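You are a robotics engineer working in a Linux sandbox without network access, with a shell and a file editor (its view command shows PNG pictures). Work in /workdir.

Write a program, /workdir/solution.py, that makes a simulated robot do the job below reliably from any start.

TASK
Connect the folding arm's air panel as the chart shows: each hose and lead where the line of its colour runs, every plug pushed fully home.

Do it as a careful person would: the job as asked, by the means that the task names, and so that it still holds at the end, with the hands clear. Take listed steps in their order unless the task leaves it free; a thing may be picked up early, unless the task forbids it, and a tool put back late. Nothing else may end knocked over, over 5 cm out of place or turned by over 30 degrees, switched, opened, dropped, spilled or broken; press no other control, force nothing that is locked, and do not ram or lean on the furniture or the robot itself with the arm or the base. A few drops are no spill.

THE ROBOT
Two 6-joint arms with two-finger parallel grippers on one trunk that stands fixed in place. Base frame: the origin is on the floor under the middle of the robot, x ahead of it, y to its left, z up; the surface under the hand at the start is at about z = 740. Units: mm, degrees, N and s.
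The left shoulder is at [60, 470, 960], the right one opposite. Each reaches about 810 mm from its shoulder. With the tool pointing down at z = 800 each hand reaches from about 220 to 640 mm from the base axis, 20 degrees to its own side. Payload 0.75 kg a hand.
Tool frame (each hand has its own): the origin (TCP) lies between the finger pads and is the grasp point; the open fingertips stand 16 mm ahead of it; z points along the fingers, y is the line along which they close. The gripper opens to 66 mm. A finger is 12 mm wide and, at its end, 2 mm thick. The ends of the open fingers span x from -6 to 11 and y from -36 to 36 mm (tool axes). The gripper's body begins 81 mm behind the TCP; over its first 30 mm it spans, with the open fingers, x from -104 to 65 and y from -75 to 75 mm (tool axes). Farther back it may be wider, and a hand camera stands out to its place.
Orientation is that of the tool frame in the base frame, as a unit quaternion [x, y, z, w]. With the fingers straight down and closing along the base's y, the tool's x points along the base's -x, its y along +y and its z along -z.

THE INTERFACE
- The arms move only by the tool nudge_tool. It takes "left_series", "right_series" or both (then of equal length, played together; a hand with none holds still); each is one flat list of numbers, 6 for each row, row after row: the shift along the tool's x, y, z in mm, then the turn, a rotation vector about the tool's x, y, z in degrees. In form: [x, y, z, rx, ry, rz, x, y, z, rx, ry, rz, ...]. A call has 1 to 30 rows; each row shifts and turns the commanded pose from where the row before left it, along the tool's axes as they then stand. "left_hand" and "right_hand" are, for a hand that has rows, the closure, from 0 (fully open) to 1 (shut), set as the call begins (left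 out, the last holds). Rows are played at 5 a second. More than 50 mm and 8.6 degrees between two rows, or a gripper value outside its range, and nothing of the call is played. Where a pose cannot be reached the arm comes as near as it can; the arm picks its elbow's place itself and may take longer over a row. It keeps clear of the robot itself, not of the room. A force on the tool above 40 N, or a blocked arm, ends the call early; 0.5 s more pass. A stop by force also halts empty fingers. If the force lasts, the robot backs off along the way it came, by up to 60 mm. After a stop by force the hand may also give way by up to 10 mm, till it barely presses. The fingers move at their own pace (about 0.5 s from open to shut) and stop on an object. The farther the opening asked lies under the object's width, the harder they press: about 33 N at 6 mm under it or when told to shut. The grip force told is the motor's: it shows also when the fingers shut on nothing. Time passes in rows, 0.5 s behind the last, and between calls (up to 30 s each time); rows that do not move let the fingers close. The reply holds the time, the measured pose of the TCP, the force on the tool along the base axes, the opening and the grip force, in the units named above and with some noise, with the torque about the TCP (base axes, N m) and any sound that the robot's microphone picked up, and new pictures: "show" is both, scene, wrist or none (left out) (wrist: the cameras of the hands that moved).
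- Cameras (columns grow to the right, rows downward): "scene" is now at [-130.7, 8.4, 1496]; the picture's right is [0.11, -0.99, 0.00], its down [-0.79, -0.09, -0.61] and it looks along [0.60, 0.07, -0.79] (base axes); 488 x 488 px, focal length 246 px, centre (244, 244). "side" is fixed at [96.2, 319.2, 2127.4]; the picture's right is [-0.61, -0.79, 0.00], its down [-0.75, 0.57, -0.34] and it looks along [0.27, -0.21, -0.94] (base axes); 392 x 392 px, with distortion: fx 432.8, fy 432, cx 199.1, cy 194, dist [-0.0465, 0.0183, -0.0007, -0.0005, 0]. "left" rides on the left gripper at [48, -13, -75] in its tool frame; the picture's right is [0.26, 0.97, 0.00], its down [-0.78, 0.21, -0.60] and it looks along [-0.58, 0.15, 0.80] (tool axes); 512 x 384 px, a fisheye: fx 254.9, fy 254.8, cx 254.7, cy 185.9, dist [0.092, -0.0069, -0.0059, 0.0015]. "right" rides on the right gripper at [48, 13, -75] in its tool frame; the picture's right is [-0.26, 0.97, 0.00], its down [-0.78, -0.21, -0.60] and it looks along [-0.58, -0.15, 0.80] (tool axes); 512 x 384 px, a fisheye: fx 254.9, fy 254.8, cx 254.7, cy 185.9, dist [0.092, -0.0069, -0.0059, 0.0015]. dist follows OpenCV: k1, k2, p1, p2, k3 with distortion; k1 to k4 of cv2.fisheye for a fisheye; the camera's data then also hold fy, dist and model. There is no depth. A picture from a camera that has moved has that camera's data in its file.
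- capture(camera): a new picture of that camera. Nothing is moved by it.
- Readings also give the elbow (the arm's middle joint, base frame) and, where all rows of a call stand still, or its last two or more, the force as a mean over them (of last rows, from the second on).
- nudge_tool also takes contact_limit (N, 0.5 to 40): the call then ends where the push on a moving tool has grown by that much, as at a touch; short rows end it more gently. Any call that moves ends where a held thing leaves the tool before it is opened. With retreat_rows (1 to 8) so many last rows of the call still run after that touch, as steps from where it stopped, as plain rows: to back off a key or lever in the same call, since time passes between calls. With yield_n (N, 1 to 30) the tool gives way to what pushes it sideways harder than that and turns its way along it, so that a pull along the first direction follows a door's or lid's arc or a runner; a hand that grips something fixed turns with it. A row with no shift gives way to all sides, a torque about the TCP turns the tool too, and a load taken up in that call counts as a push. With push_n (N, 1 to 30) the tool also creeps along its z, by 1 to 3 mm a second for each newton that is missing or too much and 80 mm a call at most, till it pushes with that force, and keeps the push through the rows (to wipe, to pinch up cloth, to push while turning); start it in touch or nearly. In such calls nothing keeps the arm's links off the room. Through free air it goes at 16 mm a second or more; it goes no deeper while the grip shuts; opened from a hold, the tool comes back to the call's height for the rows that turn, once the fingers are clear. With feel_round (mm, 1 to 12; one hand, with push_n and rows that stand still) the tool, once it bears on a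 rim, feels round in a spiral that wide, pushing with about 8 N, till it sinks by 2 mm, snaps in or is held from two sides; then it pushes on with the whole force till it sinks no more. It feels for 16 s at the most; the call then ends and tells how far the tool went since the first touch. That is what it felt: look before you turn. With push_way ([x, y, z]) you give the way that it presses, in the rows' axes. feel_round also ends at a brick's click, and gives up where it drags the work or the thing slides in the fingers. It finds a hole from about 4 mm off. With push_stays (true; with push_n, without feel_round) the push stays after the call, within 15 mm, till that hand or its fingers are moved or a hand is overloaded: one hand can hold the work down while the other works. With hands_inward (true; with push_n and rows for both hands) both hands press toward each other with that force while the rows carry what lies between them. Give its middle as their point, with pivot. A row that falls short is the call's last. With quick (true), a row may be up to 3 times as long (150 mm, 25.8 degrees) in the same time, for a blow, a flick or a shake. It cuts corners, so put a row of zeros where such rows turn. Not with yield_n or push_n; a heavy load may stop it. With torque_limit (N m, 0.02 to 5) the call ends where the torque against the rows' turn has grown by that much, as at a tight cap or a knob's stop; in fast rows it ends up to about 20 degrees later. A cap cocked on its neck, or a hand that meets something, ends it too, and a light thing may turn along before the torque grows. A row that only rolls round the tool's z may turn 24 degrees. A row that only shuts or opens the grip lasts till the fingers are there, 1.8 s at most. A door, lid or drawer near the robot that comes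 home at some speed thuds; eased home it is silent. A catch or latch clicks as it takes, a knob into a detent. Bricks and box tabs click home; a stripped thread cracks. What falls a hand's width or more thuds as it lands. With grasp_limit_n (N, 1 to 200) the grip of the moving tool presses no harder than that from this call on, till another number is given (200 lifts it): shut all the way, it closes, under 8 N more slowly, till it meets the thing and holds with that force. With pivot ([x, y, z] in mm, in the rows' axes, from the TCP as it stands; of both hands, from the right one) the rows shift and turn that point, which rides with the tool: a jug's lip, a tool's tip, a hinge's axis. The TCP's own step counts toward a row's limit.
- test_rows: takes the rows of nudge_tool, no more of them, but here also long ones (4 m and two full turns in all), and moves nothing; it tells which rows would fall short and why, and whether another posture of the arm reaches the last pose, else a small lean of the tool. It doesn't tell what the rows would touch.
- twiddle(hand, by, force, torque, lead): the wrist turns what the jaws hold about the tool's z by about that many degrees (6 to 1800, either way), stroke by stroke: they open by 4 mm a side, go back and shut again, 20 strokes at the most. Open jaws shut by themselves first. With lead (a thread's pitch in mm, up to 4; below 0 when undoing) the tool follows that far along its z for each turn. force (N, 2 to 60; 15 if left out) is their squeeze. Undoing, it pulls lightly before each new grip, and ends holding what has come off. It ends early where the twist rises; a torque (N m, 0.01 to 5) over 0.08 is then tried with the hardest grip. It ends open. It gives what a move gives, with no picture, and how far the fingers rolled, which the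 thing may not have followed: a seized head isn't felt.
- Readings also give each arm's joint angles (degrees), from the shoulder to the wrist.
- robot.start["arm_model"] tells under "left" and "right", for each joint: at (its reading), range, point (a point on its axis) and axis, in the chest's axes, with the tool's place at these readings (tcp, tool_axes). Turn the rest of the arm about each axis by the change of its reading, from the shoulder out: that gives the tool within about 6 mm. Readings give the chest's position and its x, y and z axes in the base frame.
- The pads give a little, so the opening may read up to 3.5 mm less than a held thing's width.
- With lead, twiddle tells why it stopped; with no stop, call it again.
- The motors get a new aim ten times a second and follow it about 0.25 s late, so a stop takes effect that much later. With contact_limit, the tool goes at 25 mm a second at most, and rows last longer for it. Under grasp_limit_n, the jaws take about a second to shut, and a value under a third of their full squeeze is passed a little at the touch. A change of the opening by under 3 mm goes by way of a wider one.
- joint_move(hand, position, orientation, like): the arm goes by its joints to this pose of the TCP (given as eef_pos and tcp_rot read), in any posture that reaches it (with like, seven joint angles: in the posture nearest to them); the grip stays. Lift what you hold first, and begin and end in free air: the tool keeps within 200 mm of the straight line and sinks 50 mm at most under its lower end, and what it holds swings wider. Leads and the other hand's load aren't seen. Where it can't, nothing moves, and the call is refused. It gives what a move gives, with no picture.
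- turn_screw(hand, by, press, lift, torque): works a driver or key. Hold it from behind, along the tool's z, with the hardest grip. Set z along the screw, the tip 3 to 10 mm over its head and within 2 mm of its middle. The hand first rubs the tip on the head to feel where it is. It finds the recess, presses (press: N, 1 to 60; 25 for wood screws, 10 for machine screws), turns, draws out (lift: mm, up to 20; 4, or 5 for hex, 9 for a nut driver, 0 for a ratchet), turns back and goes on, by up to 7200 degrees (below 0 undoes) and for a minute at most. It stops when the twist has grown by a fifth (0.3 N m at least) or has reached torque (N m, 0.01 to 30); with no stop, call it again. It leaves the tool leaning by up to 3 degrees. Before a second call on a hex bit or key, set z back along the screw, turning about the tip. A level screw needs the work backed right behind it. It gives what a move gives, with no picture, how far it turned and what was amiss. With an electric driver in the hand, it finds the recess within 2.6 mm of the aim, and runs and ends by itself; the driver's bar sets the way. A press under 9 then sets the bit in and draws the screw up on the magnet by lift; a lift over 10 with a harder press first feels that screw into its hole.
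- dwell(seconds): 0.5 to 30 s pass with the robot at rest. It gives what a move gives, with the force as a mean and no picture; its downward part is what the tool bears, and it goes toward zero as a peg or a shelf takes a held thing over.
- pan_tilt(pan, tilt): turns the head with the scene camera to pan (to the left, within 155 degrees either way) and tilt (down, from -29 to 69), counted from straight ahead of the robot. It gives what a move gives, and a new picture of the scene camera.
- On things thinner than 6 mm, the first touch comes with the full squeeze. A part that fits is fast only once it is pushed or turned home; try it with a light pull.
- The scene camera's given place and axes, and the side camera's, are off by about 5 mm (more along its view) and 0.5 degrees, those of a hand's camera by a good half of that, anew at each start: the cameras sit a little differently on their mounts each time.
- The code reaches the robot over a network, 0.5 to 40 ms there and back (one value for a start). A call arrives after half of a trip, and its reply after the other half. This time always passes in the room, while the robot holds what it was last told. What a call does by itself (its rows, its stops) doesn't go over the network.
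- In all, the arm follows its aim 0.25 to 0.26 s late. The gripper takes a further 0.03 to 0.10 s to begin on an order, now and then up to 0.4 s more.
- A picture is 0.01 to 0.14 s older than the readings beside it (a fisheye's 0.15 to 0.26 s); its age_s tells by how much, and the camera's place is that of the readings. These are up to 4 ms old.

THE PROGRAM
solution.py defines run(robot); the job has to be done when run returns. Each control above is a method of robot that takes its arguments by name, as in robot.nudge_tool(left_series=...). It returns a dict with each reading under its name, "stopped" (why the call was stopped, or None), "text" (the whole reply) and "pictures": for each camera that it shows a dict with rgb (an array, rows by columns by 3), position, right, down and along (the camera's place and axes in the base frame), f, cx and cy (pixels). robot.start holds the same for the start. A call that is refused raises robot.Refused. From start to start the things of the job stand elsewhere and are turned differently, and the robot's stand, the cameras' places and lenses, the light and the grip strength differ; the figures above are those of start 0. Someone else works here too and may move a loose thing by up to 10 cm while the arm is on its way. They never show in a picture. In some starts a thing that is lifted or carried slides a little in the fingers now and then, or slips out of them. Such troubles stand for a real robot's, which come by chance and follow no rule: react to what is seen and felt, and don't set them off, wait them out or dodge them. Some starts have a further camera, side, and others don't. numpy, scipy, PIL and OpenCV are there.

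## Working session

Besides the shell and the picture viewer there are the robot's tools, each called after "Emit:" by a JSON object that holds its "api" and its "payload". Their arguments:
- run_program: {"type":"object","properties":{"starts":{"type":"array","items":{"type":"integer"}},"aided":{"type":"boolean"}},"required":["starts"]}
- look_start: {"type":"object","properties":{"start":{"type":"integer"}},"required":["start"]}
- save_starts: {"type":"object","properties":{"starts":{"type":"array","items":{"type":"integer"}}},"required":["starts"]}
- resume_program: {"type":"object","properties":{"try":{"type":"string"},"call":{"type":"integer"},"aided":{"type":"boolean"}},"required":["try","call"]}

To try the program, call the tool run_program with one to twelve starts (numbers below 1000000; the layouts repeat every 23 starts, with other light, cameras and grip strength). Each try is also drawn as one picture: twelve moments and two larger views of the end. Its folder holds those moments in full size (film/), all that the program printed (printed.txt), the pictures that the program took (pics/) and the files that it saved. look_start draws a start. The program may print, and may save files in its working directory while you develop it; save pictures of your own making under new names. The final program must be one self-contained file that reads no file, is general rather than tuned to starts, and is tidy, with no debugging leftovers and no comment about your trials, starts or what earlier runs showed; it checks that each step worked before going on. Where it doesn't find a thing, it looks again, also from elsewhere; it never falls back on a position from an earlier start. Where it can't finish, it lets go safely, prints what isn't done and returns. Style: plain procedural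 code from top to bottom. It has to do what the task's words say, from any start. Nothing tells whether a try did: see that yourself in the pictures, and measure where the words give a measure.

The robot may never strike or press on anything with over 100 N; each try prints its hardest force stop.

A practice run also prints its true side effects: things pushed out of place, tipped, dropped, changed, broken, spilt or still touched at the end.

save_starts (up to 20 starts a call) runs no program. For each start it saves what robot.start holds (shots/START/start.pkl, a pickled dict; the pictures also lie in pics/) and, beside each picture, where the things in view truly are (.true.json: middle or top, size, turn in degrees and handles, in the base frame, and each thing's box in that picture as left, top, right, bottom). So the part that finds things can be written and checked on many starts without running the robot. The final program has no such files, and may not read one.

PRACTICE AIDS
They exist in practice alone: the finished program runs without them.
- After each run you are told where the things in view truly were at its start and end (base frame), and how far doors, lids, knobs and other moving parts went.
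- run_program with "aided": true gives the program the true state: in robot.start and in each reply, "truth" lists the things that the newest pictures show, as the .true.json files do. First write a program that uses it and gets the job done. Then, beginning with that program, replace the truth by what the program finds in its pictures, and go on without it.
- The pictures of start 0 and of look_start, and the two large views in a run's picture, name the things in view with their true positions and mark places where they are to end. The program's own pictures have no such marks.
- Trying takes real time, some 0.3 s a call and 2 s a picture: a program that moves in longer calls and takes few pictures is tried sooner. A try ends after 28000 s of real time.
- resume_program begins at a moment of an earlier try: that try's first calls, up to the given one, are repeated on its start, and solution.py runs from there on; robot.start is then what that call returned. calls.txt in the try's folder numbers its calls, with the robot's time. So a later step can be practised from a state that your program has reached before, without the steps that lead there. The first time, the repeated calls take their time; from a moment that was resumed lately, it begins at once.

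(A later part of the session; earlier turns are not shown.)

Emit:
{"api": "run_program", "payload": {"starts": [115,116,117,118,119,120,121,122,123,124,125,126], "aided": false}}

```text
start 115: the program ran to its end; ended at 1200 s after 839 calls; force stops 0; side effects: none; picture: runs/027_start115/film.png
truly, at the start (base frame, mm): blue hose middle [403.0, 392.0, 743.0]; blue hose plug middle [339.0, 300.0, 747.0], turned 150.0 degrees; blue hose plug middle [383.0, 281.0, 747.0], turned 149.0 degrees; red hose middle [471.0, 469.0, 746.0]; red hose plug middle [476.0, 354.0, 747.0], turned -168.0 degrees; red hose plug middle [517.0, 370.0, 747.0], turned -170.0 degrees; green hose middle [297.0, -237.0, 743.0]; green hose plug middle [342.0, -133.0, 747.0], turned -32.0 degrees; green hose plug middle [381.0, -162.0, 747.0], turned -27.0 degrees; black lead middle [647.0, -289.0, 743.0]; black lead plug middle [594.0, -192.0, 746.0], turned 24.0 degrees; black lead plug middle [640.0, -179.0, 746.0], turned 32.0 degrees; yellow lead middle [550.0, 445.0, 745.0]; yellow lead plug middle [591.0, 344.0, 746.0], turned 34.0 degrees; yellow lead plug middle [633.0, 370.0, 746.0], turned 35.0 degrees
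truly, at the end (base frame, mm): blue hose middle [523.0, 163.0, 833.0]; blue hose plug middle [458.0, 122.0, 796.0], turned 101.0 degrees; blue hose plug middle [458.0, 200.0, 796.0], turned -167.0 degrees; red hose middle [490.0, 175.0, 824.0]; red hose plug middle [580.0, 250.0, 796.0], turned -83.0 degrees; red hose plug middle [457.0, 74.0, 796.0], turned 163.0 degrees; green hose middle [541.0, 80.0, 810.0]; green hose plug middle [458.0, 26.0, 796.0], turned 97.0 degrees; green hose plug middle [580.0, 136.0, 796.0], turned 37.0 degrees; black lead middle [541.0, -70.0, 807.0]; black lead plug middle [580.0, -47.0, 798.0], turned 120.0 degrees; black lead plug middle [458.0, -38.0, 798.0], turned -6.0 degrees; yellow lead middle [577.0, 129.0, 814.0]; yellow lead plug middle [580.0, -3.0, 799.0], turned 112.0 degrees; yellow lead plug middle [580.0, 193.0, 798.0], turned -169.0 degrees
All ten plugs are home.

start 116: the program ran to its end; ended at 655 s after 453 calls; force stops 0; side effects: none; picture: runs/027_start116/film.png
truly, at the start (base frame, mm): blue hose middle [316.0, 298.0, 743.0]; blue hose plug middle [294.0, 188.0, 747.0], turned 175.0 degrees; blue hose plug middle [341.0, 189.0, 747.0], turned 176.0 degrees; red hose middle [484.0, 438.0, 743.0]; red hose plug middle [486.0, 326.0, 747.0], turned 21.0 degrees; red hose plug middle [533.0, 337.0, 747.0], turned 22.0 degrees; green hose middle [401.0, -220.0, 744.0]; green hose plug middle [326.0, -134.0, 747.0], turned 27.0 degrees; green hose plug middle [370.0, -114.0, 747.0], turned 46.0 degrees; black lead middle [450.0, -296.0, 743.0]; black lead plug middle [405.0, -195.0, 746.0], turned 18.0 degrees; black lead plug middle [452.0, -186.0, 746.0], turned 32.0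 degrees; yellow lead middle [628.0, 387.0, 743.0]; yellow lead plug middle [661.0, 281.0, 746.0], turned 167.0 degrees; yellow lead plug middle [702.0, 305.0, 746.0], turned 137.0 degrees
truly, at the end (base frame, mm): blue hose middle [503.0, 130.0, 873.0]; blue hose plug middle [458.0, 72.0, 796.0], turned 119.0 degrees; blue hose plug middle [458.0, 150.0, 796.0], turned -168.0 degrees; red hose middle [515.0, 116.0, 872.0]; red hose plug middle [458.0, 24.0, 796.0], turned 103.0 degrees; red hose plug middle [580.0, 200.0, 796.0], turned -177.0 degrees; green hose middle [557.0, 10.0, 863.0]; green hose plug middle [458.0, -24.0, 796.0], turned 94.0 degrees; green hose plug middle [579.0, 86.0, 797.0], turned -22.0 degrees; black lead middle [560.0, -78.0, 832.0]; black lead plug middle [580.0, -96.0, 798.0], turned 109.0 degrees; black lead plug middle [458.0, -87.0, 799.0], turned -6.0 degrees; yellow lead middle [611.0, 44.0, 857.0]; yellow lead plug middle [579.0, -53.0, 799.0], turned 100.0 degrees; yellow lead plug middle [580.0, 143.0, 798.0], turned -166.0 degrees
All ten plugs are home.

start 117: the program ran to its end; ended at 579 s after 388 calls; force stops 0; side effects: none; picture: runs/027_start117/film.png
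truly, at the start (base frame, mm): blue hose middle [364.0, 324.0, 743.0]; blue hose plug middle [286.0, 242.0, 747.0], turned 143.0 degrees; blue hose plug middle [327.0, 217.0, 747.0], turned 144.0 degrees; red hose middle [489.0, 451.0, 743.0]; red hose plug middle [472.0, 339.0, 747.0], turned 11.0 degrees; red hose plug middle [520.0, 342.0, 747.0], turned 13.0 degrees; green hose middle [408.0, -308.0, 743.0]; green hose plug middle [385.0, -197.0, 747.0], turned 4.0 degrees; green hose plug middle [433.0, -198.0, 747.0], turned 9.0 degrees; black lead middle [555.0, -336.0, 743.0]; black lead plug middle [497.0, -242.0, 746.0], turned 27.0 degrees; black lead plug middle [542.0, -226.0, 746.0], turned 35.0 degrees; yellow lead middle [590.0, 432.0, 743.0]; yellow lead plug middle [575.0, 323.0, 746.0], turned 142.0 degrees; yellow lead plug middle [623.0, 327.0, 746.0], turned 112.0 degrees
truly, at the end (base frame, mm): blue hose middle [508.0, 136.0, 852.0]; blue hose plug middle [458.0, 72.0, 796.0], turned 110.0 degrees; blue hose plug middle [458.0, 150.0, 796.0], turned -166.0 degrees; red hose middle [503.0, 125.0, 840.0]; red hose plug middle [458.0, 24.0, 796.0], turned 109.0 degrees; red hose plug middle [580.0, 200.0, 796.0], turned -167.0 degrees; green hose middle [545.0, 22.0, 816.0]; green hose plug middle [458.0, -24.0, 796.0], turned 99.0 degrees; green hose plug middle [579.0, 86.0, 797.0], turned -72.0 degrees; black lead middle [560.0, -80.0, 856.0]; black lead plug middle [579.0, -97.0, 799.0], turned 111.0 degrees; black lead plug middle [458.0, -88.0, 798.0], turned -9.0 degrees; yellow lead middle [615.0, 44.0, 854.0]; yellow lead plug middle [579.0, -53.0, 799.0], turned 106.0 degrees; yellow lead plug middle [580.0, 143.0, 798.0],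 turned -168.0 degrees
All ten plugs are home.

start 118: the program ran to its end; ended at 1138 s after 752 calls; force stops 3, the hardest at 40 N; side effects: none; picture: runs/027_start118/film.png
truly, at the start (base frame, mm): blue hose middle [399.0, 446.0, 743.0]; blue hose plug middle [398.0, 334.0, 747.0], turned -174.0 degrees; blue hose plug middle [445.0, 343.0, 747.0], turned -174.0 degrees; red hose middle [542.0, 417.0, 743.0]; red hose plug middle [501.0, 311.0, 747.0], turned -1.0 degrees; red hose plug middle [549.0, 304.0, 747.0], turned 0.0 degrees; green hose middle [434.0, -299.0, 743.0]; green hose plug middle [403.0, -191.0, 747.0], turned 8.0 degrees; green hose plug middle [451.0, -187.0, 747.0], turned 13.0 degrees; black lead middle [597.0, -323.0, 743.0]; black lead plug middle [576.0, -214.0, 746.0], turned 6.0 degrees; black lead plug middle [624.0, -215.0, 746.0], turned 14.0 degrees; yellow lead middle [674.0, 388.0, 743.0]; yellow lead plug middle [603.0, 304.0, 746.0], turned 110.0 degrees; yellow lead plug middle [646.0, 281.0, 746.0], turned 80.0 degrees
truly, at the end (base frame, mm): blue hose middle [503.0, 121.0, 817.0]; blue hose plug middle [458.0, 72.0, 796.0], turned 130.0 degrees; blue hose plug middle [458.0, 150.0, 796.0], turned -168.0 degrees; red hose middle [516.0, 149.0, 822.0]; red hose plug middle [458.0, 24.0, 799.0], turned 103.0 degrees; red hose plug middle [580.0, 199.0, 798.0], turned -168.0 degrees; green hose middle [558.0, 0.0, 835.0]; green hose plug middle [458.0, -24.0, 797.0], turned 103.0 degrees; green hose plug middle [580.0, 86.0, 797.0], turned -73.0 degrees; black lead middle [542.0, -129.0, 814.0]; black lead plug middle [580.0, -96.0, 798.0], turned 129.0 degrees; black lead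 plug middle [458.0, -88.0, 799.0], turned -9.0 degrees; yellow lead middle [587.0, 91.0, 840.0]; yellow lead plug middle [580.0, 143.0, 798.0], turned -108.0 degrees; yellow lead plug middle [580.0, -53.0, 799.0], turned 113.0 degrees
All ten plugs are home.

start 119: the program ran to its end; ended at 766 s after 545 calls; force stops 1, the hardest at 40 N; side effects: none; picture: runs/027_start119/film.png
truly, at the start (base frame, mm): blue hose middle [261.0, 278.0, 743.0]; blue hose plug middle [308.0, 175.0, 747.0], turned -149.0 degrees; blue hose plug middle [347.0, 204.0, 747.0], turned -148.0 degrees; red hose middle [424.0, 408.0, 743.0]; red hose plug middle [457.0, 300.0, 747.0], turned 37.0 degrees; red hose plug middle [499.0, 324.0, 747.0], turned 38.0 degrees; green hose middle [386.0, -242.0, 743.0]; green hose plug middle [321.0, -151.0, 747.0], turned 27.0 degrees; green hose plug middle [365.0, -132.0, 747.0], turned 33.0 degrees; black lead middle [516.0, -346.0, 743.0]; black lead plug middle [502.0, -237.0, 746.0], turned 3.0 degrees; black lead plug middle [550.0, -241.0, 746.0], turned 11.0 degrees; yellow lead middle [629.0, 398.0, 743.0]; yellow lead plug middle [670.0, 295.0, 746.0], turned 171.0 degrees; yellow lead plug middle [710.0, 322.0, 746.0], turned 141.0 degrees
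truly, at the end (base frame, mm): blue hose middle [507.0, 116.0, 874.0]; blue hose plug middle [458.0, 72.0, 796.0], turned 128.0 degrees; blue hose plug middle [458.0, 150.0, 796.0], turned -172.0 degrees; red hose middle [515.0, 139.0, 819.0]; red hose plug middle [458.0, 24.0, 796.0], turned 108.0 degrees; red hose plug middle [580.0, 200.0, 796.0], turned -178.0 degrees; green hose middle [535.0, 26.0, 805.0]; green hose plug middle [458.0, -24.0, 796.0], turned 105.0 degrees; green hose plug middle [579.0, 86.0, 796.0], turned 176.0 degrees; black lead middle [543.0, -124.0, 808.0]; black lead plug middle [580.0, -96.0, 798.0], turned 124.0 degrees; black lead plug middle [459.0, -88.0, 799.0], turned -11.0 degrees; yellow lead middle [613.0, 44.0, 858.0]; yellow lead plug middle [579.0, -53.0, 799.0], turned 98.0 degrees; yellow lead plug middle [580.0, 143.0, 798.0], turned -179.0 degrees
All ten plugs are home.

start 120: the program ran to its end; ended at 566 s after 385 calls; force stops 0; side effects: none; picture: runs/027_start120/film.png
truly, at the start (base frame, mm): blue hose middle [394.0, 450.0, 743.0]; blue hose plug middle [408.0, 338.0, 747.0], turned -166.0 degrees; blue hose plug middle [453.0, 354.0, 747.0], turned -166.0 degrees; red hose middle [519.0, 417.0, 743.0]; red hose plug middle [498.0, 306.0, 747.0], turned 9.0 degrees; red hose plug middle [546.0, 307.0, 747.0], turned 10.0 degrees; green hose middle [331.0, -319.0, 743.0]; green hose plug middle [341.0, -206.0, 747.0], turned -13.0 degrees; green hose plug middle [387.0, -221.0, 747.0], turned -8.0 degrees; black lead middle [568.0, -304.0, 743.0]; black lead plug middle [519.0, -205.0, 746.0], turned 21.0 degrees; black lead plug middle [566.0, -193.0, 746.0], turned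 29.0 degrees; yellow lead middle [703.0, 438.0, 743.0]; yellow lead plug middle [644.0, 345.0, 746.0], turned 117.0 degrees; yellow lead plug middle [689.0, 328.0, 746.0], turned 88.0 degrees
truly, at the end (base frame, mm): blue hose middle [515.0, 109.0, 858.0]; blue hose plug middle [458.0, 72.0, 796.0], turned 94.0 degrees; blue hose plug middle [458.0, 150.0, 796.0], turned -168.0 degrees; red hose middle [528.0, 129.0, 807.0]; red hose plug middle [458.0, 24.0, 796.0], turned 124.0 degrees; red hose plug middle [580.0, 200.0, 796.0], turned -168.0 degrees; green hose middle [545.0, 25.0, 812.0]; green hose plug middle [458.0, -24.0, 796.0], turned 100.0 degrees; green hose plug middle [580.0, 86.0, 797.0], turned -59.0 degrees; black lead middle [543.0, -116.0, 808.0]; black lead plug middle [580.0, -96.0, 798.0], turned 120.0 degrees; black lead plug middle [458.0, -88.0, 798.0], turned 0.0 degrees; yellow lead middle [614.0, 41.0, 851.0]; yellow lead plug middle [579.0, -54.0, 799.0], turned 79.0 degrees; yellow lead plug middle [580.0, 142.0, 799.0], turned -173.0 degrees
All ten plugs are home.

start 121: the program ran to its end; ended at 601 s after 423 calls; force stops 0; side effects: none; picture: runs/027_start121/film.png
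truly, at the start (base frame, mm): blue hose middle [305.0, 378.0, 743.0]; blue hose plug middle [345.0, 272.0, 747.0], turned -153.0 degrees; blue hose plug middle [385.0, 298.0, 747.0], turned -152.0 degrees; red hose middle [515.0, 416.0, 743.0]; red hose plug middle [476.0, 310.0, 747.0], turned -1.0 degrees; red hose plug middle [523.0, 303.0, 747.0], turned 1.0 degrees; green hose middle [430.0, -358.0, 744.0]; green hose plug middle [387.0, -253.0, 747.0], turned 15.0 degrees; green hose plug middle [430.0, -247.0, 748.0], turned -119.0 degrees; black lead middle [476.0, -338.0, 744.0]; black lead plug middle [533.0, -236.0, 746.0], turned -38.0 degrees; black lead plug middle [554.0, -274.0, 746.0], turned -31.0 degrees; yellow lead middle [599.0, 455.0, 743.0]; yellow lead plug middle [566.0, 350.0, 746.0], turned 132.0 degrees; yellow lead plug middle [614.0, 346.0, 746.0], turned 103.0 degrees
truly, at the end (base frame, mm): blue hose middle [509.0, 120.0, 871.0]; blue hose plug middle [458.0, 72.0, 796.0], turned 112.0 degrees; blue hose plug middle [458.0, 150.0, 796.0], turned -174.0 degrees; red hose middle [523.0, 110.0, 871.0]; red hose plug middle [458.0, 24.0, 796.0], turned 106.0 degrees; red hose plug middle [580.0, 200.0, 797.0], turned -170.0 degrees; green hose middle [545.0, 9.0, 855.0]; green hose plug middle [458.0, -24.0, 796.0], turned 101.0 degrees; green hose plug middle [579.0, 86.0, 796.0], turned -180.0 degrees; black lead middle [522.0, -41.0, 823.0]; black lead plug middle [457.0, -88.0, 799.0], turned 178.0 degrees; black lead plug middle [580.0, -96.0, 798.0], turned 72.0 degrees; yellow lead middle [616.0, 36.0, 823.0]; yellow lead plug middle [579.0, -53.0, 799.0], turned 75.0 degrees; yellow lead plug middle [580.0, 143.0,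 798.0], turned -160.0 degrees
All ten plugs are home.

start 122: the program ran to its end; ended at 571 s after 389 calls; force stops 0; side effects: none; picture: runs/027_start122/film.png
truly, at the start (base frame, mm): blue hose middle [360.0, 406.0, 743.0]; blue hose plug middle [340.0, 295.0, 747.0], turned 176.0 degrees; blue hose plug middle [387.0, 296.0, 747.0], turned 179.0 degrees; red hose middle [452.0, 391.0, 743.0]; red hose plug middle [497.0, 287.0, 747.0], turned 41.0 degrees; red hose plug middle [536.0, 316.0, 747.0], turned 41.0 degrees; green hose middle [432.0, -302.0, 743.0]; green hose plug middle [419.0, -189.0, 747.0], turned 0.0 degrees; green hose plug middle [465.0, -195.0, 747.0], turned 4.0 degrees; black lead middle [506.0, -318.0, 743.0]; black lead plug middle [501.0, -209.0, 746.0], turned -4.0 degrees; black lead plug middle [548.0, -214.0, 746.0], turned 89.0 degrees; yellow lead middle [632.0, 437.0, 743.0]; yellow lead plug middle [597.0, 332.0, 746.0], turned 131.0 degrees; yellow lead plug middle [645.0, 328.0, 746.0], turned 102.0 degrees
truly, at the end (base frame, mm): blue hose middle [485.0, 123.0, 891.0]; blue hose plug middle [457.0, 72.0, 797.0], turned 130.0 degrees; blue hose plug middle [458.0, 150.0, 796.0], turned -174.0 degrees; red hose middle [517.0, 113.0, 867.0]; red hose plug middle [458.0, 24.0, 797.0], turned 110.0 degrees; red hose plug middle [580.0, 200.0, 797.0], turned -167.0 degrees; green hose middle [543.0, 17.0, 862.0]; green hose plug middle [458.0, -24.0, 796.0], turned 92.0 degrees; green hose plug middle [579.0, 86.0, 797.0], turned -72.0 degrees; black lead middle [531.0, -76.0, 898.0]; black lead plug middle [580.0, -96.0, 798.0], turned 119.0 degrees; black lead plug middle [458.0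, -88.0, 798.0], turned -8.0 degrees; yellow lead middle [614.0, 42.0, 855.0]; yellow lead plug middle [579.0, -54.0, 799.0], turned 85.0 degrees; yellow lead plug middle [580.0, 143.0, 798.0], turned 179.0 degrees
All ten plugs are home.

start 123: the program ran to its end; ended at 576 s after 397 calls; force stops 0; side effects: none; picture: runs/027_start123/film.png
truly, at the start (base frame, mm): blue hose middle [289.0, 338.0, 743.0]; blue hose plug middle [321.0, 229.0, 747.0], turned -157.0 degrees; blue hose plug middle [363.0, 252.0, 747.0], turned -157.0 degrees; red hose middle [492.0, 395.0, 743.0]; red hose plug middle [443.0, 294.0, 747.0], turned -6.0 degrees; red hose plug middle [489.0, 282.0, 747.0], turned -5.0 degrees; green hose middle [405.0, -305.0, 743.0]; green hose plug middle [321.0, -230.0, 747.0], turned 40.0 degrees; green hose plug middle [360.0, -202.0, 747.0], turned 45.0 degrees; black lead middle [615.0, -333.0, 743.0]; black lead plug middle [564.0, -235.0, 746.0], turned 23.0 degrees; black lead plug middle [610.0, -223.0, 746.0], turned 31.0 degrees; yellow lead middle [589.0, 474.0, 743.0]; yellow lead plug middle [559.0, 368.0, 746.0], turned 134.0 degrees; yellow lead plug middle [607.0, 365.0, 746.0], turned 104.0 degrees
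truly, at the end (base frame, mm): blue hose middle [504.0, 114.0, 876.0]; blue hose plug middle [457.0, 72.0, 796.0], turned 105.0 degrees; blue hose plug middle [457.0, 150.0, 797.0], turned -172.0 degrees; red hose middle [535.0, 101.0, 864.0]; red hose plug middle [458.0, 24.0, 796.0], turned 89.0 degrees; red hose plug middle [579.0, 200.0, 797.0], turned -168.0 degrees; green hose middle [559.0, 10.0, 850.0]; green hose plug middle [458.0, -24.0, 796.0], turned 98.0 degrees; green hose plug middle [580.0, 86.0, 796.0], turned -33.0 degrees; black lead middle [545.0, -110.0, 808.0]; black lead plug middle [580.0, -97.0, 800.0], turned 124.0 degrees; black lead plug middle [458.0, -88.0, 799.0], turned 1.0 degrees; yellow lead middle [614.0, 38.0, 856.0]; yellow lead plug middle [579.0, -53.0, 799.0], turned 86.0 degrees; yellow lead plug middle [580.0, 142.0, 799.0], turned 172.0 degrees
All ten plugs are home.

start 124: the program ran to its end; ended at 706 s after 460 calls; force stops 0; side effects: none; picture: runs/027_start124/film.png
truly, at the start (base frame, mm): blue hose middle [381.0, 312.0, 743.0]; blue hose plug middle [318.0, 219.0, 747.0], turned 152.0 degrees; blue hose plug middle [362.0, 201.0, 747.0], turned 153.0 degrees; red hose middle [508.0, 436.0, 744.0]; red hose plug middle [472.0, 327.0, 747.0], turned 167.0 degrees; red hose plug middle [512.0, 327.0, 747.0], turned 169.0 degrees; green hose middle [402.0, -320.0, 743.0]; green hose plug middle [346.0, -223.0, 747.0], turned 22.0 degrees; green hose plug middle [392.0, -208.0, 747.0], turned 27.0 degrees; black lead middle [493.0, -334.0, 743.0]; black lead plug middle [477.0, -224.0, 746.0], turned 4.0 degrees; black lead plug middle [525.0, -228.0, 746.0], turned 12.0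 degrees; yellow lead middle [572.0, 416.0, 744.0]; yellow lead plug middle [599.0, 306.0, 746.0], turned -158.0 degrees; yellow lead plug middle [633.0, 330.0, 746.0], turned -157.0 degrees
truly, at the end (base frame, mm): blue hose middle [506.0, 120.0, 872.0]; blue hose plug middle [457.0, 72.0, 796.0], turned 127.0 degrees; blue hose plug middle [458.0, 150.0, 796.0], turned -173.0 degrees; red hose middle [522.0, 110.0, 872.0]; red hose plug middle [458.0, 24.0, 797.0], turned 108.0 degrees; red hose plug middle [580.0, 200.0, 796.0], turned -164.0 degrees; green hose middle [534.0, 36.0, 804.0]; green hose plug middle [458.0, -24.0, 797.0], turned 93.0 degrees; green hose plug middle [580.0, 85.0, 796.0], turned -101.0 degrees; black lead middle [542.0, -119.0, 808.0]; black lead plug middle [580.0, -97.0, 799.0], turned 119.0 degrees; black lead plug middle [458.0, -88.0, 798.0], turned 3.0 degrees; yellow lead middle [614.0, 37.0, 835.0]; yellow lead plug middle [580.0, -54.0, 798.0], turned 63.0 degrees; yellow lead plug middle [579.0, 142.0, 799.0], turned -178.0 degrees
All ten plugs are home.

start 125: the program ran to its end; ended at 727 s after 474 calls; force stops 0; side effects: none; picture: runs/027_start125/film.png
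truly, at the start (base frame, mm): blue hose middle [410.0, 400.0, 743.0]; blue hose plug middle [372.0, 294.0, 747.0], turned 167.0 degrees; blue hose plug middle [420.0, 287.0, 747.0], turned 167.0 degrees; red hose middle [537.0, 423.0, 743.0]; red hose plug middle [502.0, 316.0, 747.0], turned 2.0 degrees; red hose plug middle [550.0, 310.0, 747.0], turned 3.0 degrees; green hose middle [339.0, -285.0, 743.0]; green hose plug middle [375.0, -178.0, 747.0], turned -27.0 degrees; green hose plug middle [416.0, -203.0, 747.0], turned -21.0 degrees; black lead middle [551.0, -309.0, 743.0]; black lead plug middle [512.0, -206.0, 746.0], turned 16.0 degrees; black lead plug middle [559.0, -199.0, 746.0], turned 24.0 degrees; yellow lead middle [676.0, 426.0, 743.0]; yellow lead plug middle [614.0, 335.0, 746.0], turned 115.0 degrees; yellow lead plug middle [659.0, 317.0, 746.0], turned 86.0 degrees
truly, at the end (base frame, mm): blue hose middle [511.0, 116.0, 864.0]; blue hose plug middle [457.0, 72.0, 797.0], turned 122.0 degrees; blue hose plug middle [458.0, 150.0, 796.0], turned -160.0 degrees; red hose middle [524.0, 129.0, 809.0]; red hose plug middle [458.0, 24.0, 797.0], turned 163.0 degrees; red hose plug middle [580.0, 200.0, 796.0], turned -169.0 degrees; green hose middle [548.0, 22.0, 812.0]; green hose plug middle [458.0, -24.0, 796.0], turned 88.0 degrees; green hose plug middle [579.0, 86.0, 796.0], turned -144.0 degrees; black lead middle [545.0, -110.0, 807.0]; black lead plug middle [580.0, -97.0, 798.0], turned 123.0 degrees; black lead plug middle [458.0, -88.0, 798.0], turned 1.0 degrees; yellow lead middle [553.0, 41.0, 866.0]; yellow lead plug middle [579.0, -53.0, 799.0], turned 87.0 degrees; yellow lead plug middle [579.0, 142.0, 799.0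], turned -171.0 degrees
All ten plugs are home.

start 126: the program ran to its end; ended at 555 s after 372 calls; force stops 0; side effects: none; picture: runs/027_start126/film.png
truly, at the start (base frame, mm): blue hose middle [265.0, 369.0, 743.0]; blue hose plug middle [294.0, 260.0, 747.0], turned -159.0 degrees; blue hose plug middle [337.0, 282.0, 747.0], turned -158.0 degrees; red hose middle [546.0, 435.0, 743.0]; red hose plug middle [487.0, 335.0, 747.0], turned 32.0 degrees; red hose plug middle [531.0, 327.0, 747.0], turned -18.0 degrees; green hose middle [427.0, -310.0, 745.0]; green hose plug middle [386.0, -204.0, 747.0], turned 11.0 degrees; green hose plug middle [438.0, -197.0, 747.0], turned 3.0 degrees; black lead middle [471.0, -306.0, 743.0]; black lead plug middle [512.0, -197.0, 746.0], turned -21.0 degrees; black lead plug middle [544.0, -234.0, 746.0], turned 146.0 degrees; yellow lead middle [654.0, 392.0, 743.0]; yellow lead plug middle [634.0, 286.0, 746.0], turned 18.0 degrees; yellow lead plug middle [683.0, 283.0, 746.0], turned 164.0 degrees
truly, at the end (base frame, mm): blue hose middle [505.0, 115.0, 875.0]; blue hose plug middle [457.0, 72.0, 796.0], turned 105.0 degrees; blue hose plug middle [458.0, 150.0, 796.0], turned -168.0 degrees; red hose middle [526.0, 108.0, 871.0]; red hose plug middle [458.0, 24.0, 796.0], turned 107.0 degrees; red hose plug middle [580.0, 200.0, 796.0], turned -172.0 degrees; green hose middle [546.0, 21.0, 814.0]; green hose plug middle [458.0, -24.0, 796.0], turned 100.0 degrees; green hose plug middle [580.0, 86.0, 796.0], turned -85.0 degrees; black lead middle [550.0, -100.0, 823.0]; black lead plug middle [580.0, -96.0, 798.0], turned 125.0 degrees; black lead plug middle [458.0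, -88.0, 798.0], turned 0.0 degrees; yellow lead middle [610.0, 33.0, 816.0]; yellow lead plug middle [580.0, -54.0, 798.0], turned 74.0 degrees; yellow lead plug middle [579.0, 143.0, 799.0], turned -171.0 degrees
All ten plugs are home.
```

```bash
cd /workdir; md5sum solution.py; ls runs/027_start118 runs/027_start118/film; ls runs/027_start118/pics | tail -12; head -5 runs/027_start118/calls.txt; grep -n -i -E 'stop|force' runs/027_start118/calls.txt | head -20; tail -25 runs/027_start118/calls.txt
```

```text
5c254241742f7006b3c70cfd8b22e319  solution.py
runs/027_start118:
calls.txt
film
film.png
pics
printed.txt
solution.py

runs/027_start118/film:
00_0s.png
01_38s.png
02_87s.png
03_127s.png
04_185s.png
05_261s.png
06_406s.png
07_562s.png
08_734s.png
09_869s.png
10_1015s.png
11_1138s.png
771_left.json
771_left.png
777_left.json
777_left.png
779_left.json
779_left.png
781_left.json
781_left.png
799_right.json
799_right.png
804_left.json
804_left.png
1 1.2 s joint_move
2 3.0 s joint_move
3 4.2 s pan_tilt
4 5.8 s joint_move
5 5.8 s capture
728 1100.2 s nudge_tool
729 1101.1 s nudge_tool
730 1102.0 s nudge_tool
731 1103.1 s nudge_tool
732 1104.5 s nudge_tool
733 1105.6 s nudge_tool
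734 1106.5 s nudge_tool
735 1107.4 s nudge_tool
736 1108.4 s nudge_tool
737 1109.5 s nudge_tool
738 1111.6 s nudge_tool
739 1114.6 s nudge_tool
740 1116.3 s nudge_tool
741 1120.5 s nudge_tool
742 1121.2 s joint_move
743 1125.0 s nudge_tool
744 1125.0 s capture
745 1128.8 s nudge_tool
746 1129.5 s joint_move
747 1132.5 s nudge_tool
748 1132.5 s capture
749 1135.8 s nudge_tool
750 1136.5 s joint_move
751 1137.6 s nudge_tool
752 1138.4 s joint_move
```

View /workdir/runs/027_start118/film.png

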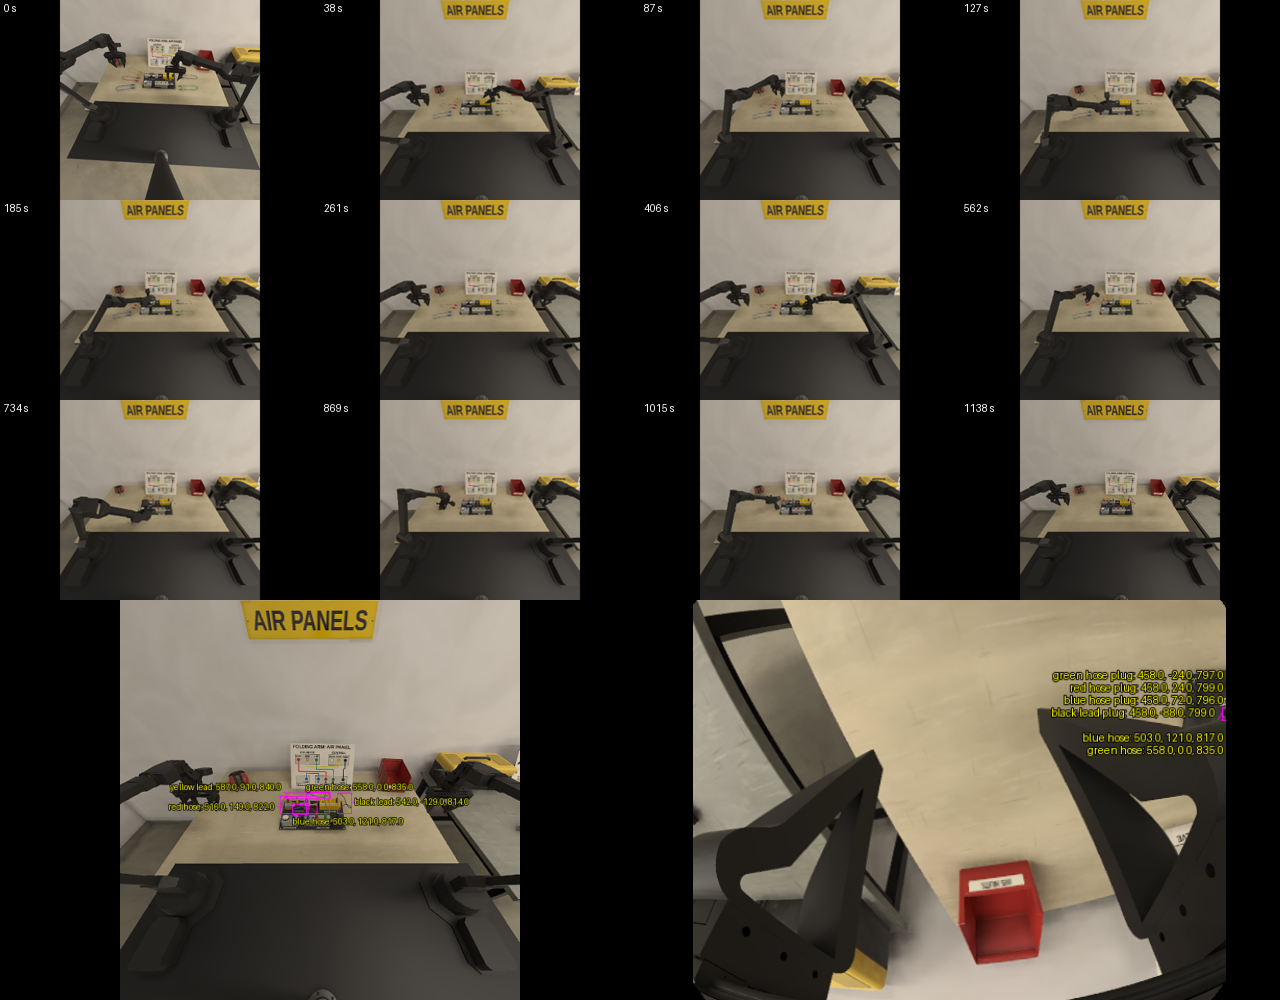

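View /workdir/runs/027_start123/film.png

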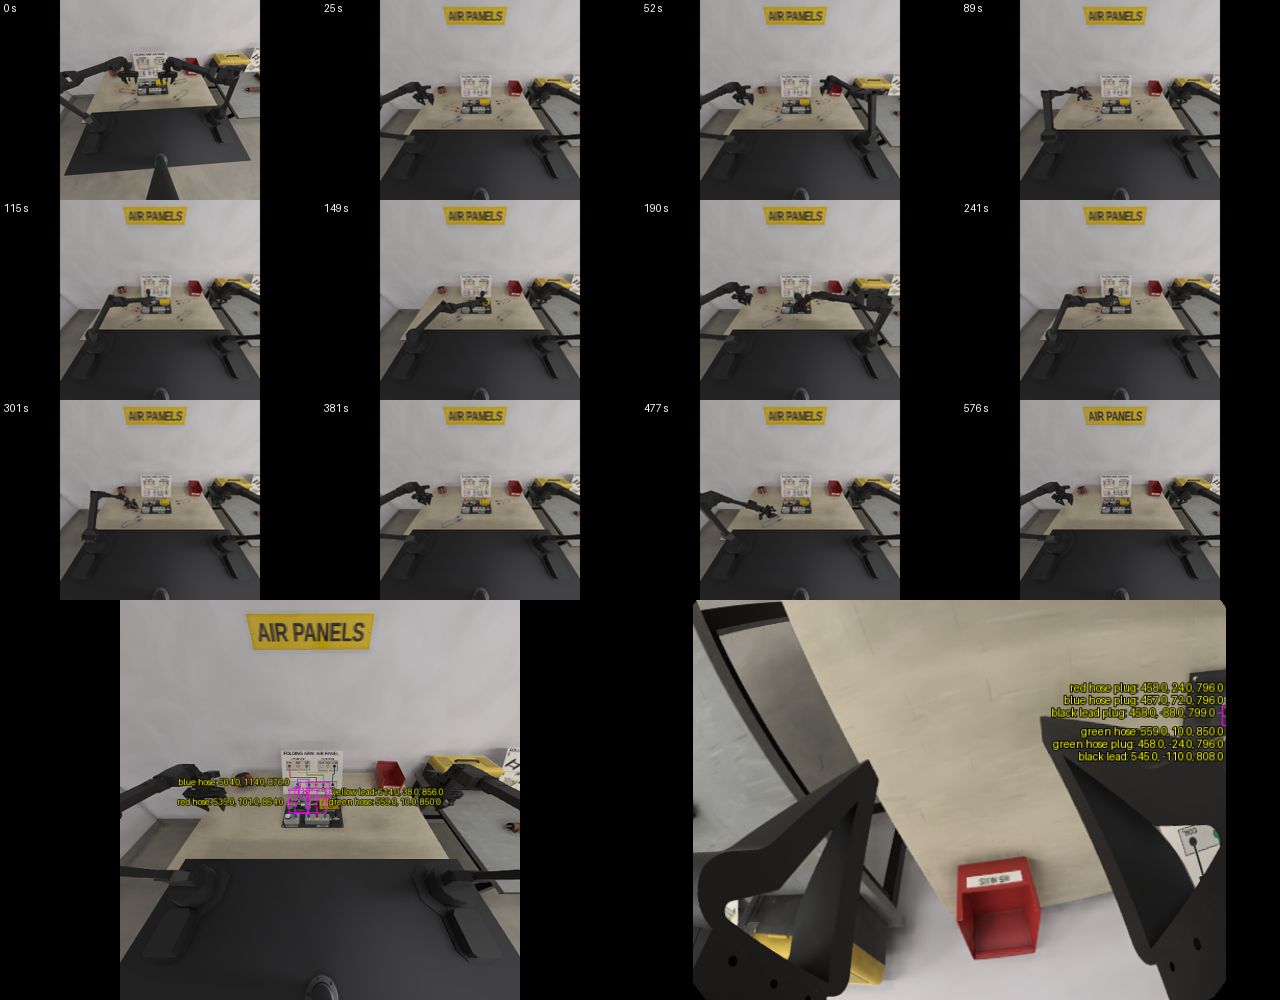

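```bash
cd /workdir; ls runs/027_start118/pics | grep png | tr '\n' ' '; echo; ls runs/027_start123/pics | grep png | tail -20 | tr '\n' ' '; cat dev/mv.py; cat dev/rec.py; cat dev/r.sh dev/q.sh dev/ps.sh
```

```text
000_left.png 000_right.png 000_scene.png 000_side.png 003_scene.png 005_left.png 007_left.png 010_left.png 012_left.png 015_left.png 017_left.png 021_right.png 023_right.png 026_right.png 028_right.png 031_right.png 033_right.png 037_right.png 040_right.png 042_right.png 047_left.png 050_left.png 052_left.png 054_left.png 057_left.png 059_left.png 062_left.png 065_left.png 067_left.png 074_left.png 081_left.png 083_left.png 098_left.png 102_left.png 106_left.png 108_left.png 111_left.png 113_left.png 115_left.png 118_left.png 120_left.png 122_left.png 125_left.png 127_left.png 142_left.png 144_left.png 158_left.png 161_left.png 163_left.png 165_left.png 167_left.png 170_left.png 172_left.png 174_left.png 176_left.png 181_right.png 183_right.png 188_left.png 190_left.png 192_left.png 195_left.png 197_left.png 199_left.png 201_left.png 203_left.png 206_left.png 220_left.png 222_left.png 236_left.png 238_left.png 240_left.png 242_left.png 245_left.png 247_left.png 249_left.png 251_left.png 253_left.png 258_right.png 260_right.png 263_right.png 269_right.png 276_right.png 278_right.png 294_left.png 296_left.png 299_left.png 303_right.png 307_left.png 309_left.png 316_left.png 318_left.png 320_left.png 335_left.png 337_left.png 341_left.png 347_left.png 353_left.png 355_left.png 370_left.png 386_left.png 402_left.png 405_left.png 409_left.png 415_left.png 417_left.png 419_left.png 436_right.png 439_right.png 441_right.png 447_right.png 453_right.png 455_right.png 468_right.png 470_right.png 473_right.png 479_right.png 481_right.png 483_right.png 498_left.png 501_left.png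 503_left.png 509_left.png 514_left.png 516_left.png 533_left.png 535_left.png 537_left.png 543_left.png 545_left.png 547_left.png 564_right.png 568_left.png 570_left.png 572_left.png 574_left.png 576_left.png 578_left.png 580_left.png 582_left.png 584_left.png 586_left.png 589_left.png 611_left.png 613_left.png 624_left.png 634_left.png 636_left.png 638_left.png 640_left.png 642_left.png 648_left.png 653_left.png 655_left.png 669_left.png 671_left.png 673_left.png 675_left.png 677_left.png 679_left.png 681_left.png 684_left.png 690_left.png 692_left.png 694_left.png 704_left.png 706_left.png 708_left.png 711_left.png 717_left.png 723_left.png 727_left.png 730_left.png 732_left.png 747_left.png 767_left.png 769_left.png 771_left.png 777_left.png 779_left.png 781_left.png 799_right.png 804_left.png 
333_right.png 335_right.png 337_right.png 343_right.png 346_right.png 348_right.png 362_left.png 366_left.png 368_left.png 374_left.png 379_left.png 381_left.png 396_left.png 398_left.png 402_left.png 409_left.png 411_left.png 413_left.png 431_right.png 435_left.png "mv.py 'run:call,call run:call' cols scale"
from view import *
ims=[]; sc=float(sys.argv[3]) if len(sys.argv)>3 else 1
for a in sys.argv[1].split(' '):
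    n,cs=a.split(':'); P={i:p for i,c,p in pics(load(n.replace('s','_start')))}
    for i in map(int,cs.split(',')):
        i=min(P,key=lambda k:abs(k-i)); ims.append(tag(cv2.resize(P[i]['rgb'],None,fx=sc,fy=sc,interpolation=cv2.INTER_CUBIC if sc>1 else cv2.INTER_AREA),f'{n}:{i}'))
sheet(ims,'/workdir/v/s.png',int(sys.argv[2]) if len(sys.argv)>2 else 3)


import pickle, time, copy, glob, traceback
np.set_printoptions(precision=1, suppress=True, linewidth=200)
LOG=[]; STATES={}; JOB=[None]; SAID=None
def snap():
    if JOB[0] is not None:
        j={k:v for k,v in JOB[0].items() if k not in ('robot','reading','sightings','cables')}
        STATES[len(LOG)-1]=dict(copy.deepcopy(j),cables={k:np.packbits(v>0) for k,v in JOB[0]['cables'].items()})
class Rec:
    def __init__(s, robot):
        s.r=robot; s.start=robot.start; s.Refused=robot.Refused; s.truth=robot.start.get('truth')
        LOG.append(('start',{},robot.start))
    def __getattr__(s,name):
        def f(**kw):
            snap()
            out=getattr(s.r,name)(**kw)
            o=dict(out)
            if o.get('pictures'): o['pictures']={c:dict(p,rgb=None,png=cv2.imencode('.png',p['rgb'])[1]) for c,p in o['pictures'].items()}
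            LOG.append((name,kw,o))
            if out.get('truth'): s.truth=out['truth']
            extra=[k for k in out if k not in KNOWN and 'mean force' not in k and 'joints allow' not in k]
            if out['stopped'] or extra: note('   [%d]'%(len(LOG)-1),str(out['stopped']).split('hand):')[-1][:70],{k[-22:]:out[k] for k in extra})
            return out
        return f
KNOWN=['stops so far','stopped','text','t','chest position','chest axes','head pan, tilt','truth','pictures','taken','arm_model']+[s+k for s in ('left_','right_') for k in ('eef_pos','tcp_rot','contact_force','torque','opening','grasp_force','joint angles','elbow')]
def save():
    snap(); pickle.dump(LOG,open('log.pkl','wb')); pickle.dump(STATES,open('states.pkl','wb'))
def unpack(s):
    s=dict(s); s['cables']={k:np.unpackbits(v)[:TABLE[...,0].size].reshape(TABLE.shape[:2]).astype(float) for k,v in s['cables'].items()}; s['sightings']=[]; s.setdefault('plugged',{k:True for k in s.get('home',())}); s.setdefault('trailed',[]); s.setdefault('popped',False); return s
def restore(job,run,call):
    S=pickle.load(open('/workdir/runs/%s/states.pkl'%run,'rb')); off=int(open('/workdir/runs/%s/calls.txt'%run).read().split('\n')[-2].split()[0])-max(S)
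    job.update(unpack(S[call-off]))
    for side in SIGN: job[side].update(aim=S[call-off-1][side]['aim'],width=S[call-off-1][side]['width'])
def note(*a): print(*a,file=SAID,flush=True)
def say(*a): note(len(LOG)-1,*a)
def say_if(c,*a):
    if c: say(*a)
def tplugs(rb,col): return ' '.join('T%d,%d,%d/%d'%(*t['centre'],t['tilt']) for t in rb.truth or [] if t['name'].startswith(col) and 'plug' in t['name'])
def shown(plugs): return ' '.join('%s%.1f,%.1f,%.1f h%.0f r%.0f s%.2f'%(p['colour'][:3],*(p['face']-12*p['axis']),bearing(p['axis']),rise_of(p['axis']),p.get('share',0)) for p in plugs)
def force(job,side):
    r=job['reading']; return 'F%s'%np.array(r.get(side+'_mean force',r[side+'_contact_force'])).round()
_run,_new_job=run,new_job
def new_job(robot):
    JOB[0]=_new_job(robot); return JOB[0]
RESUME=None
def run(robot):
    global SAID
    SAID=open('said.txt','w'); rb=Rec(robot); t0=time.time()
    try:
        if RESUME: job=new_job(rb); restore(job,*RESUME[:2]); RESUME[2](job)
        else: _run(rb)
    finally:
        save(); print('real',round(time.time()-t0),'sim',JOB[0]['reading']['t'],JOB[0]['reading'].get('stops so far'))
def inhand(h):
    p=unit(h['axis']*[1,0,1]); return 'along %.1f perp %.1f y %.1f a %.1f'%(h['face']@p,h['face']@np.cross([0,1,0],p),h['face'][1],np.degrees(np.arctan2(p[0],p[2])))
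def talpha(job,side,col):
    pl,ax=tool(job,side); T=[t for t in job['robot'].truth or [] if t['name'].startswith(col) and 'plug' in t['name'] and length(np.array(t['centre'])-pl)<35]
    if not T: return ''
    t=T[0]; al=np.arange(10,150,0.5); tl=np.degrees(np.arccos(-(np.stack([np.sin(np.radians(al)),0*al,np.cos(np.radians(al))],-1)@ax.T)[:,2]))
    return 'T%d,%d,%d/%d'%(*t['centre'],t['tilt'])+(' Ta%.0f'%al[np.abs(tl-t['tilt']).argmin()] if t['tilt']>30 else '')
#!/bin/bash
# r.sh run: one-line summaries
for d in $(ls -d /workdir/runs/$1_start* | sort -t t -k3 -n); do f=$d/said.txt; echo "== $(basename $d) $(head -1 $d/printed.txt | cut -c1-90)"
awk '/ PLAN /{ for(i=3;i<=NF;i++) if($i ~ /^[A-Z]+$/ && $(i+2) ~ /left|right/){ w=""; if($0~/ lean /) w="n"; if($0~/ leave /) w="v"; printf " %s:%.0f%s",$i,$(i+1),w; break}} / near  /{printf "(unseen)"} / missed /{printf "(miss)"} / dab /{printf "."} /REDO/{printf " REDO"} /STANDING/{printf " stand"} /limit|blocked/{printf "!"} /left the tool/{printf "(slip)"} /pop.}/{printf "(pop)"} /CHECK/{printf " CHECK%s",($3=="set()"?"":$3)} END{print ""}' $f; done
#!/bin/bash
# q.sh run from to : compact log (empty searches collapsed)
d=$(ls -d /workdir/runs/$1|head -1); f=$d/said.txt; [ -f $f ] || f=$d/printed.txt
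awk -v a=${2:-0} -v b=${3:-99999} '{n=$1; gsub(/[\[\]]/,"",n); if(n+0>0) cur=n+0; if(cur>=a&&cur<=b) print}' $f | grep -vE 'search [a-z]+ \[[^]]*\]  ?(T.*)?$' | sed -e "s/' since the first touch'/went/; s/, 'd in row.*//; s/it sank and bears again.*commanded pos/SANK/; s/  */ /g" | cut -c1-${4:-150}
#!/bin/bash
# ps.sh run socket : pushes at a socket
/workdir/dev/q.sh $1 0 9999 200 | awk -v s="plug in $2 " 'index($0,s){on=1} on&&/search|STANDING/{on=0} on' | grep -E "dab|push|held|socket|plug in" | sed -E 's/ None t.*//; s/ T[0-9]+,-?[0-9]+,(79[5-9]|800)\/[0-4] / /' | awk '/push/{printf " %s@%s",$3,$4; next}/held/{printf "\n%s a%s y%s %s %s",$1,$10,$8,$11,$13; next}/socket|dab/{$1="";printf "%s",$0; next}{printf "\n%s",$0}' | cut -c1-190; echo
```

```bash
cd /workdir; cat > dev/pv.py <<'EOF'
"pv.py run n,n,n cols scale [x0,y0,x1,y1]: sheet from a run's pics folder"
import sys,glob,cv2,numpy as np
d='/workdir/runs/'+sys.argv[1].replace('s','_start')+'/pics/'
ims=[];sc=float(sys.argv[4]);cols=int(sys.argv[3])
for n in sys.argv[2].split(','):
    f=glob.glob(d+'%03d_*.png'%int(n))[0]; im=cv2.imread(f)
    if len(sys.argv)>5:
        x0,y0,x1,y1=map(int,sys.argv[5].split(',')); im=im[y0:y1,x0:x1]
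    im=cv2.resize(im,None,fx=sc,fy=sc,interpolation=cv2.INTER_CUBIC if sc>1 else cv2.INTER_AREA)
    cv2.putText(im,n,(4,16),0,0.55,(0,255,255),2); ims.append(im)
while len(ims)%cols: ims.append(0*ims[0])
cv2.imwrite('/workdir/v/s.png',np.vstack([np.hstack(ims[i:i+cols]) for i in range(0,len(ims),cols)]))
EOF
python3 dev/pv.py 027s118 589,611,613,624,655,694,732,747,781,799,804,547 3 0.9
```

```text
(no output)
```

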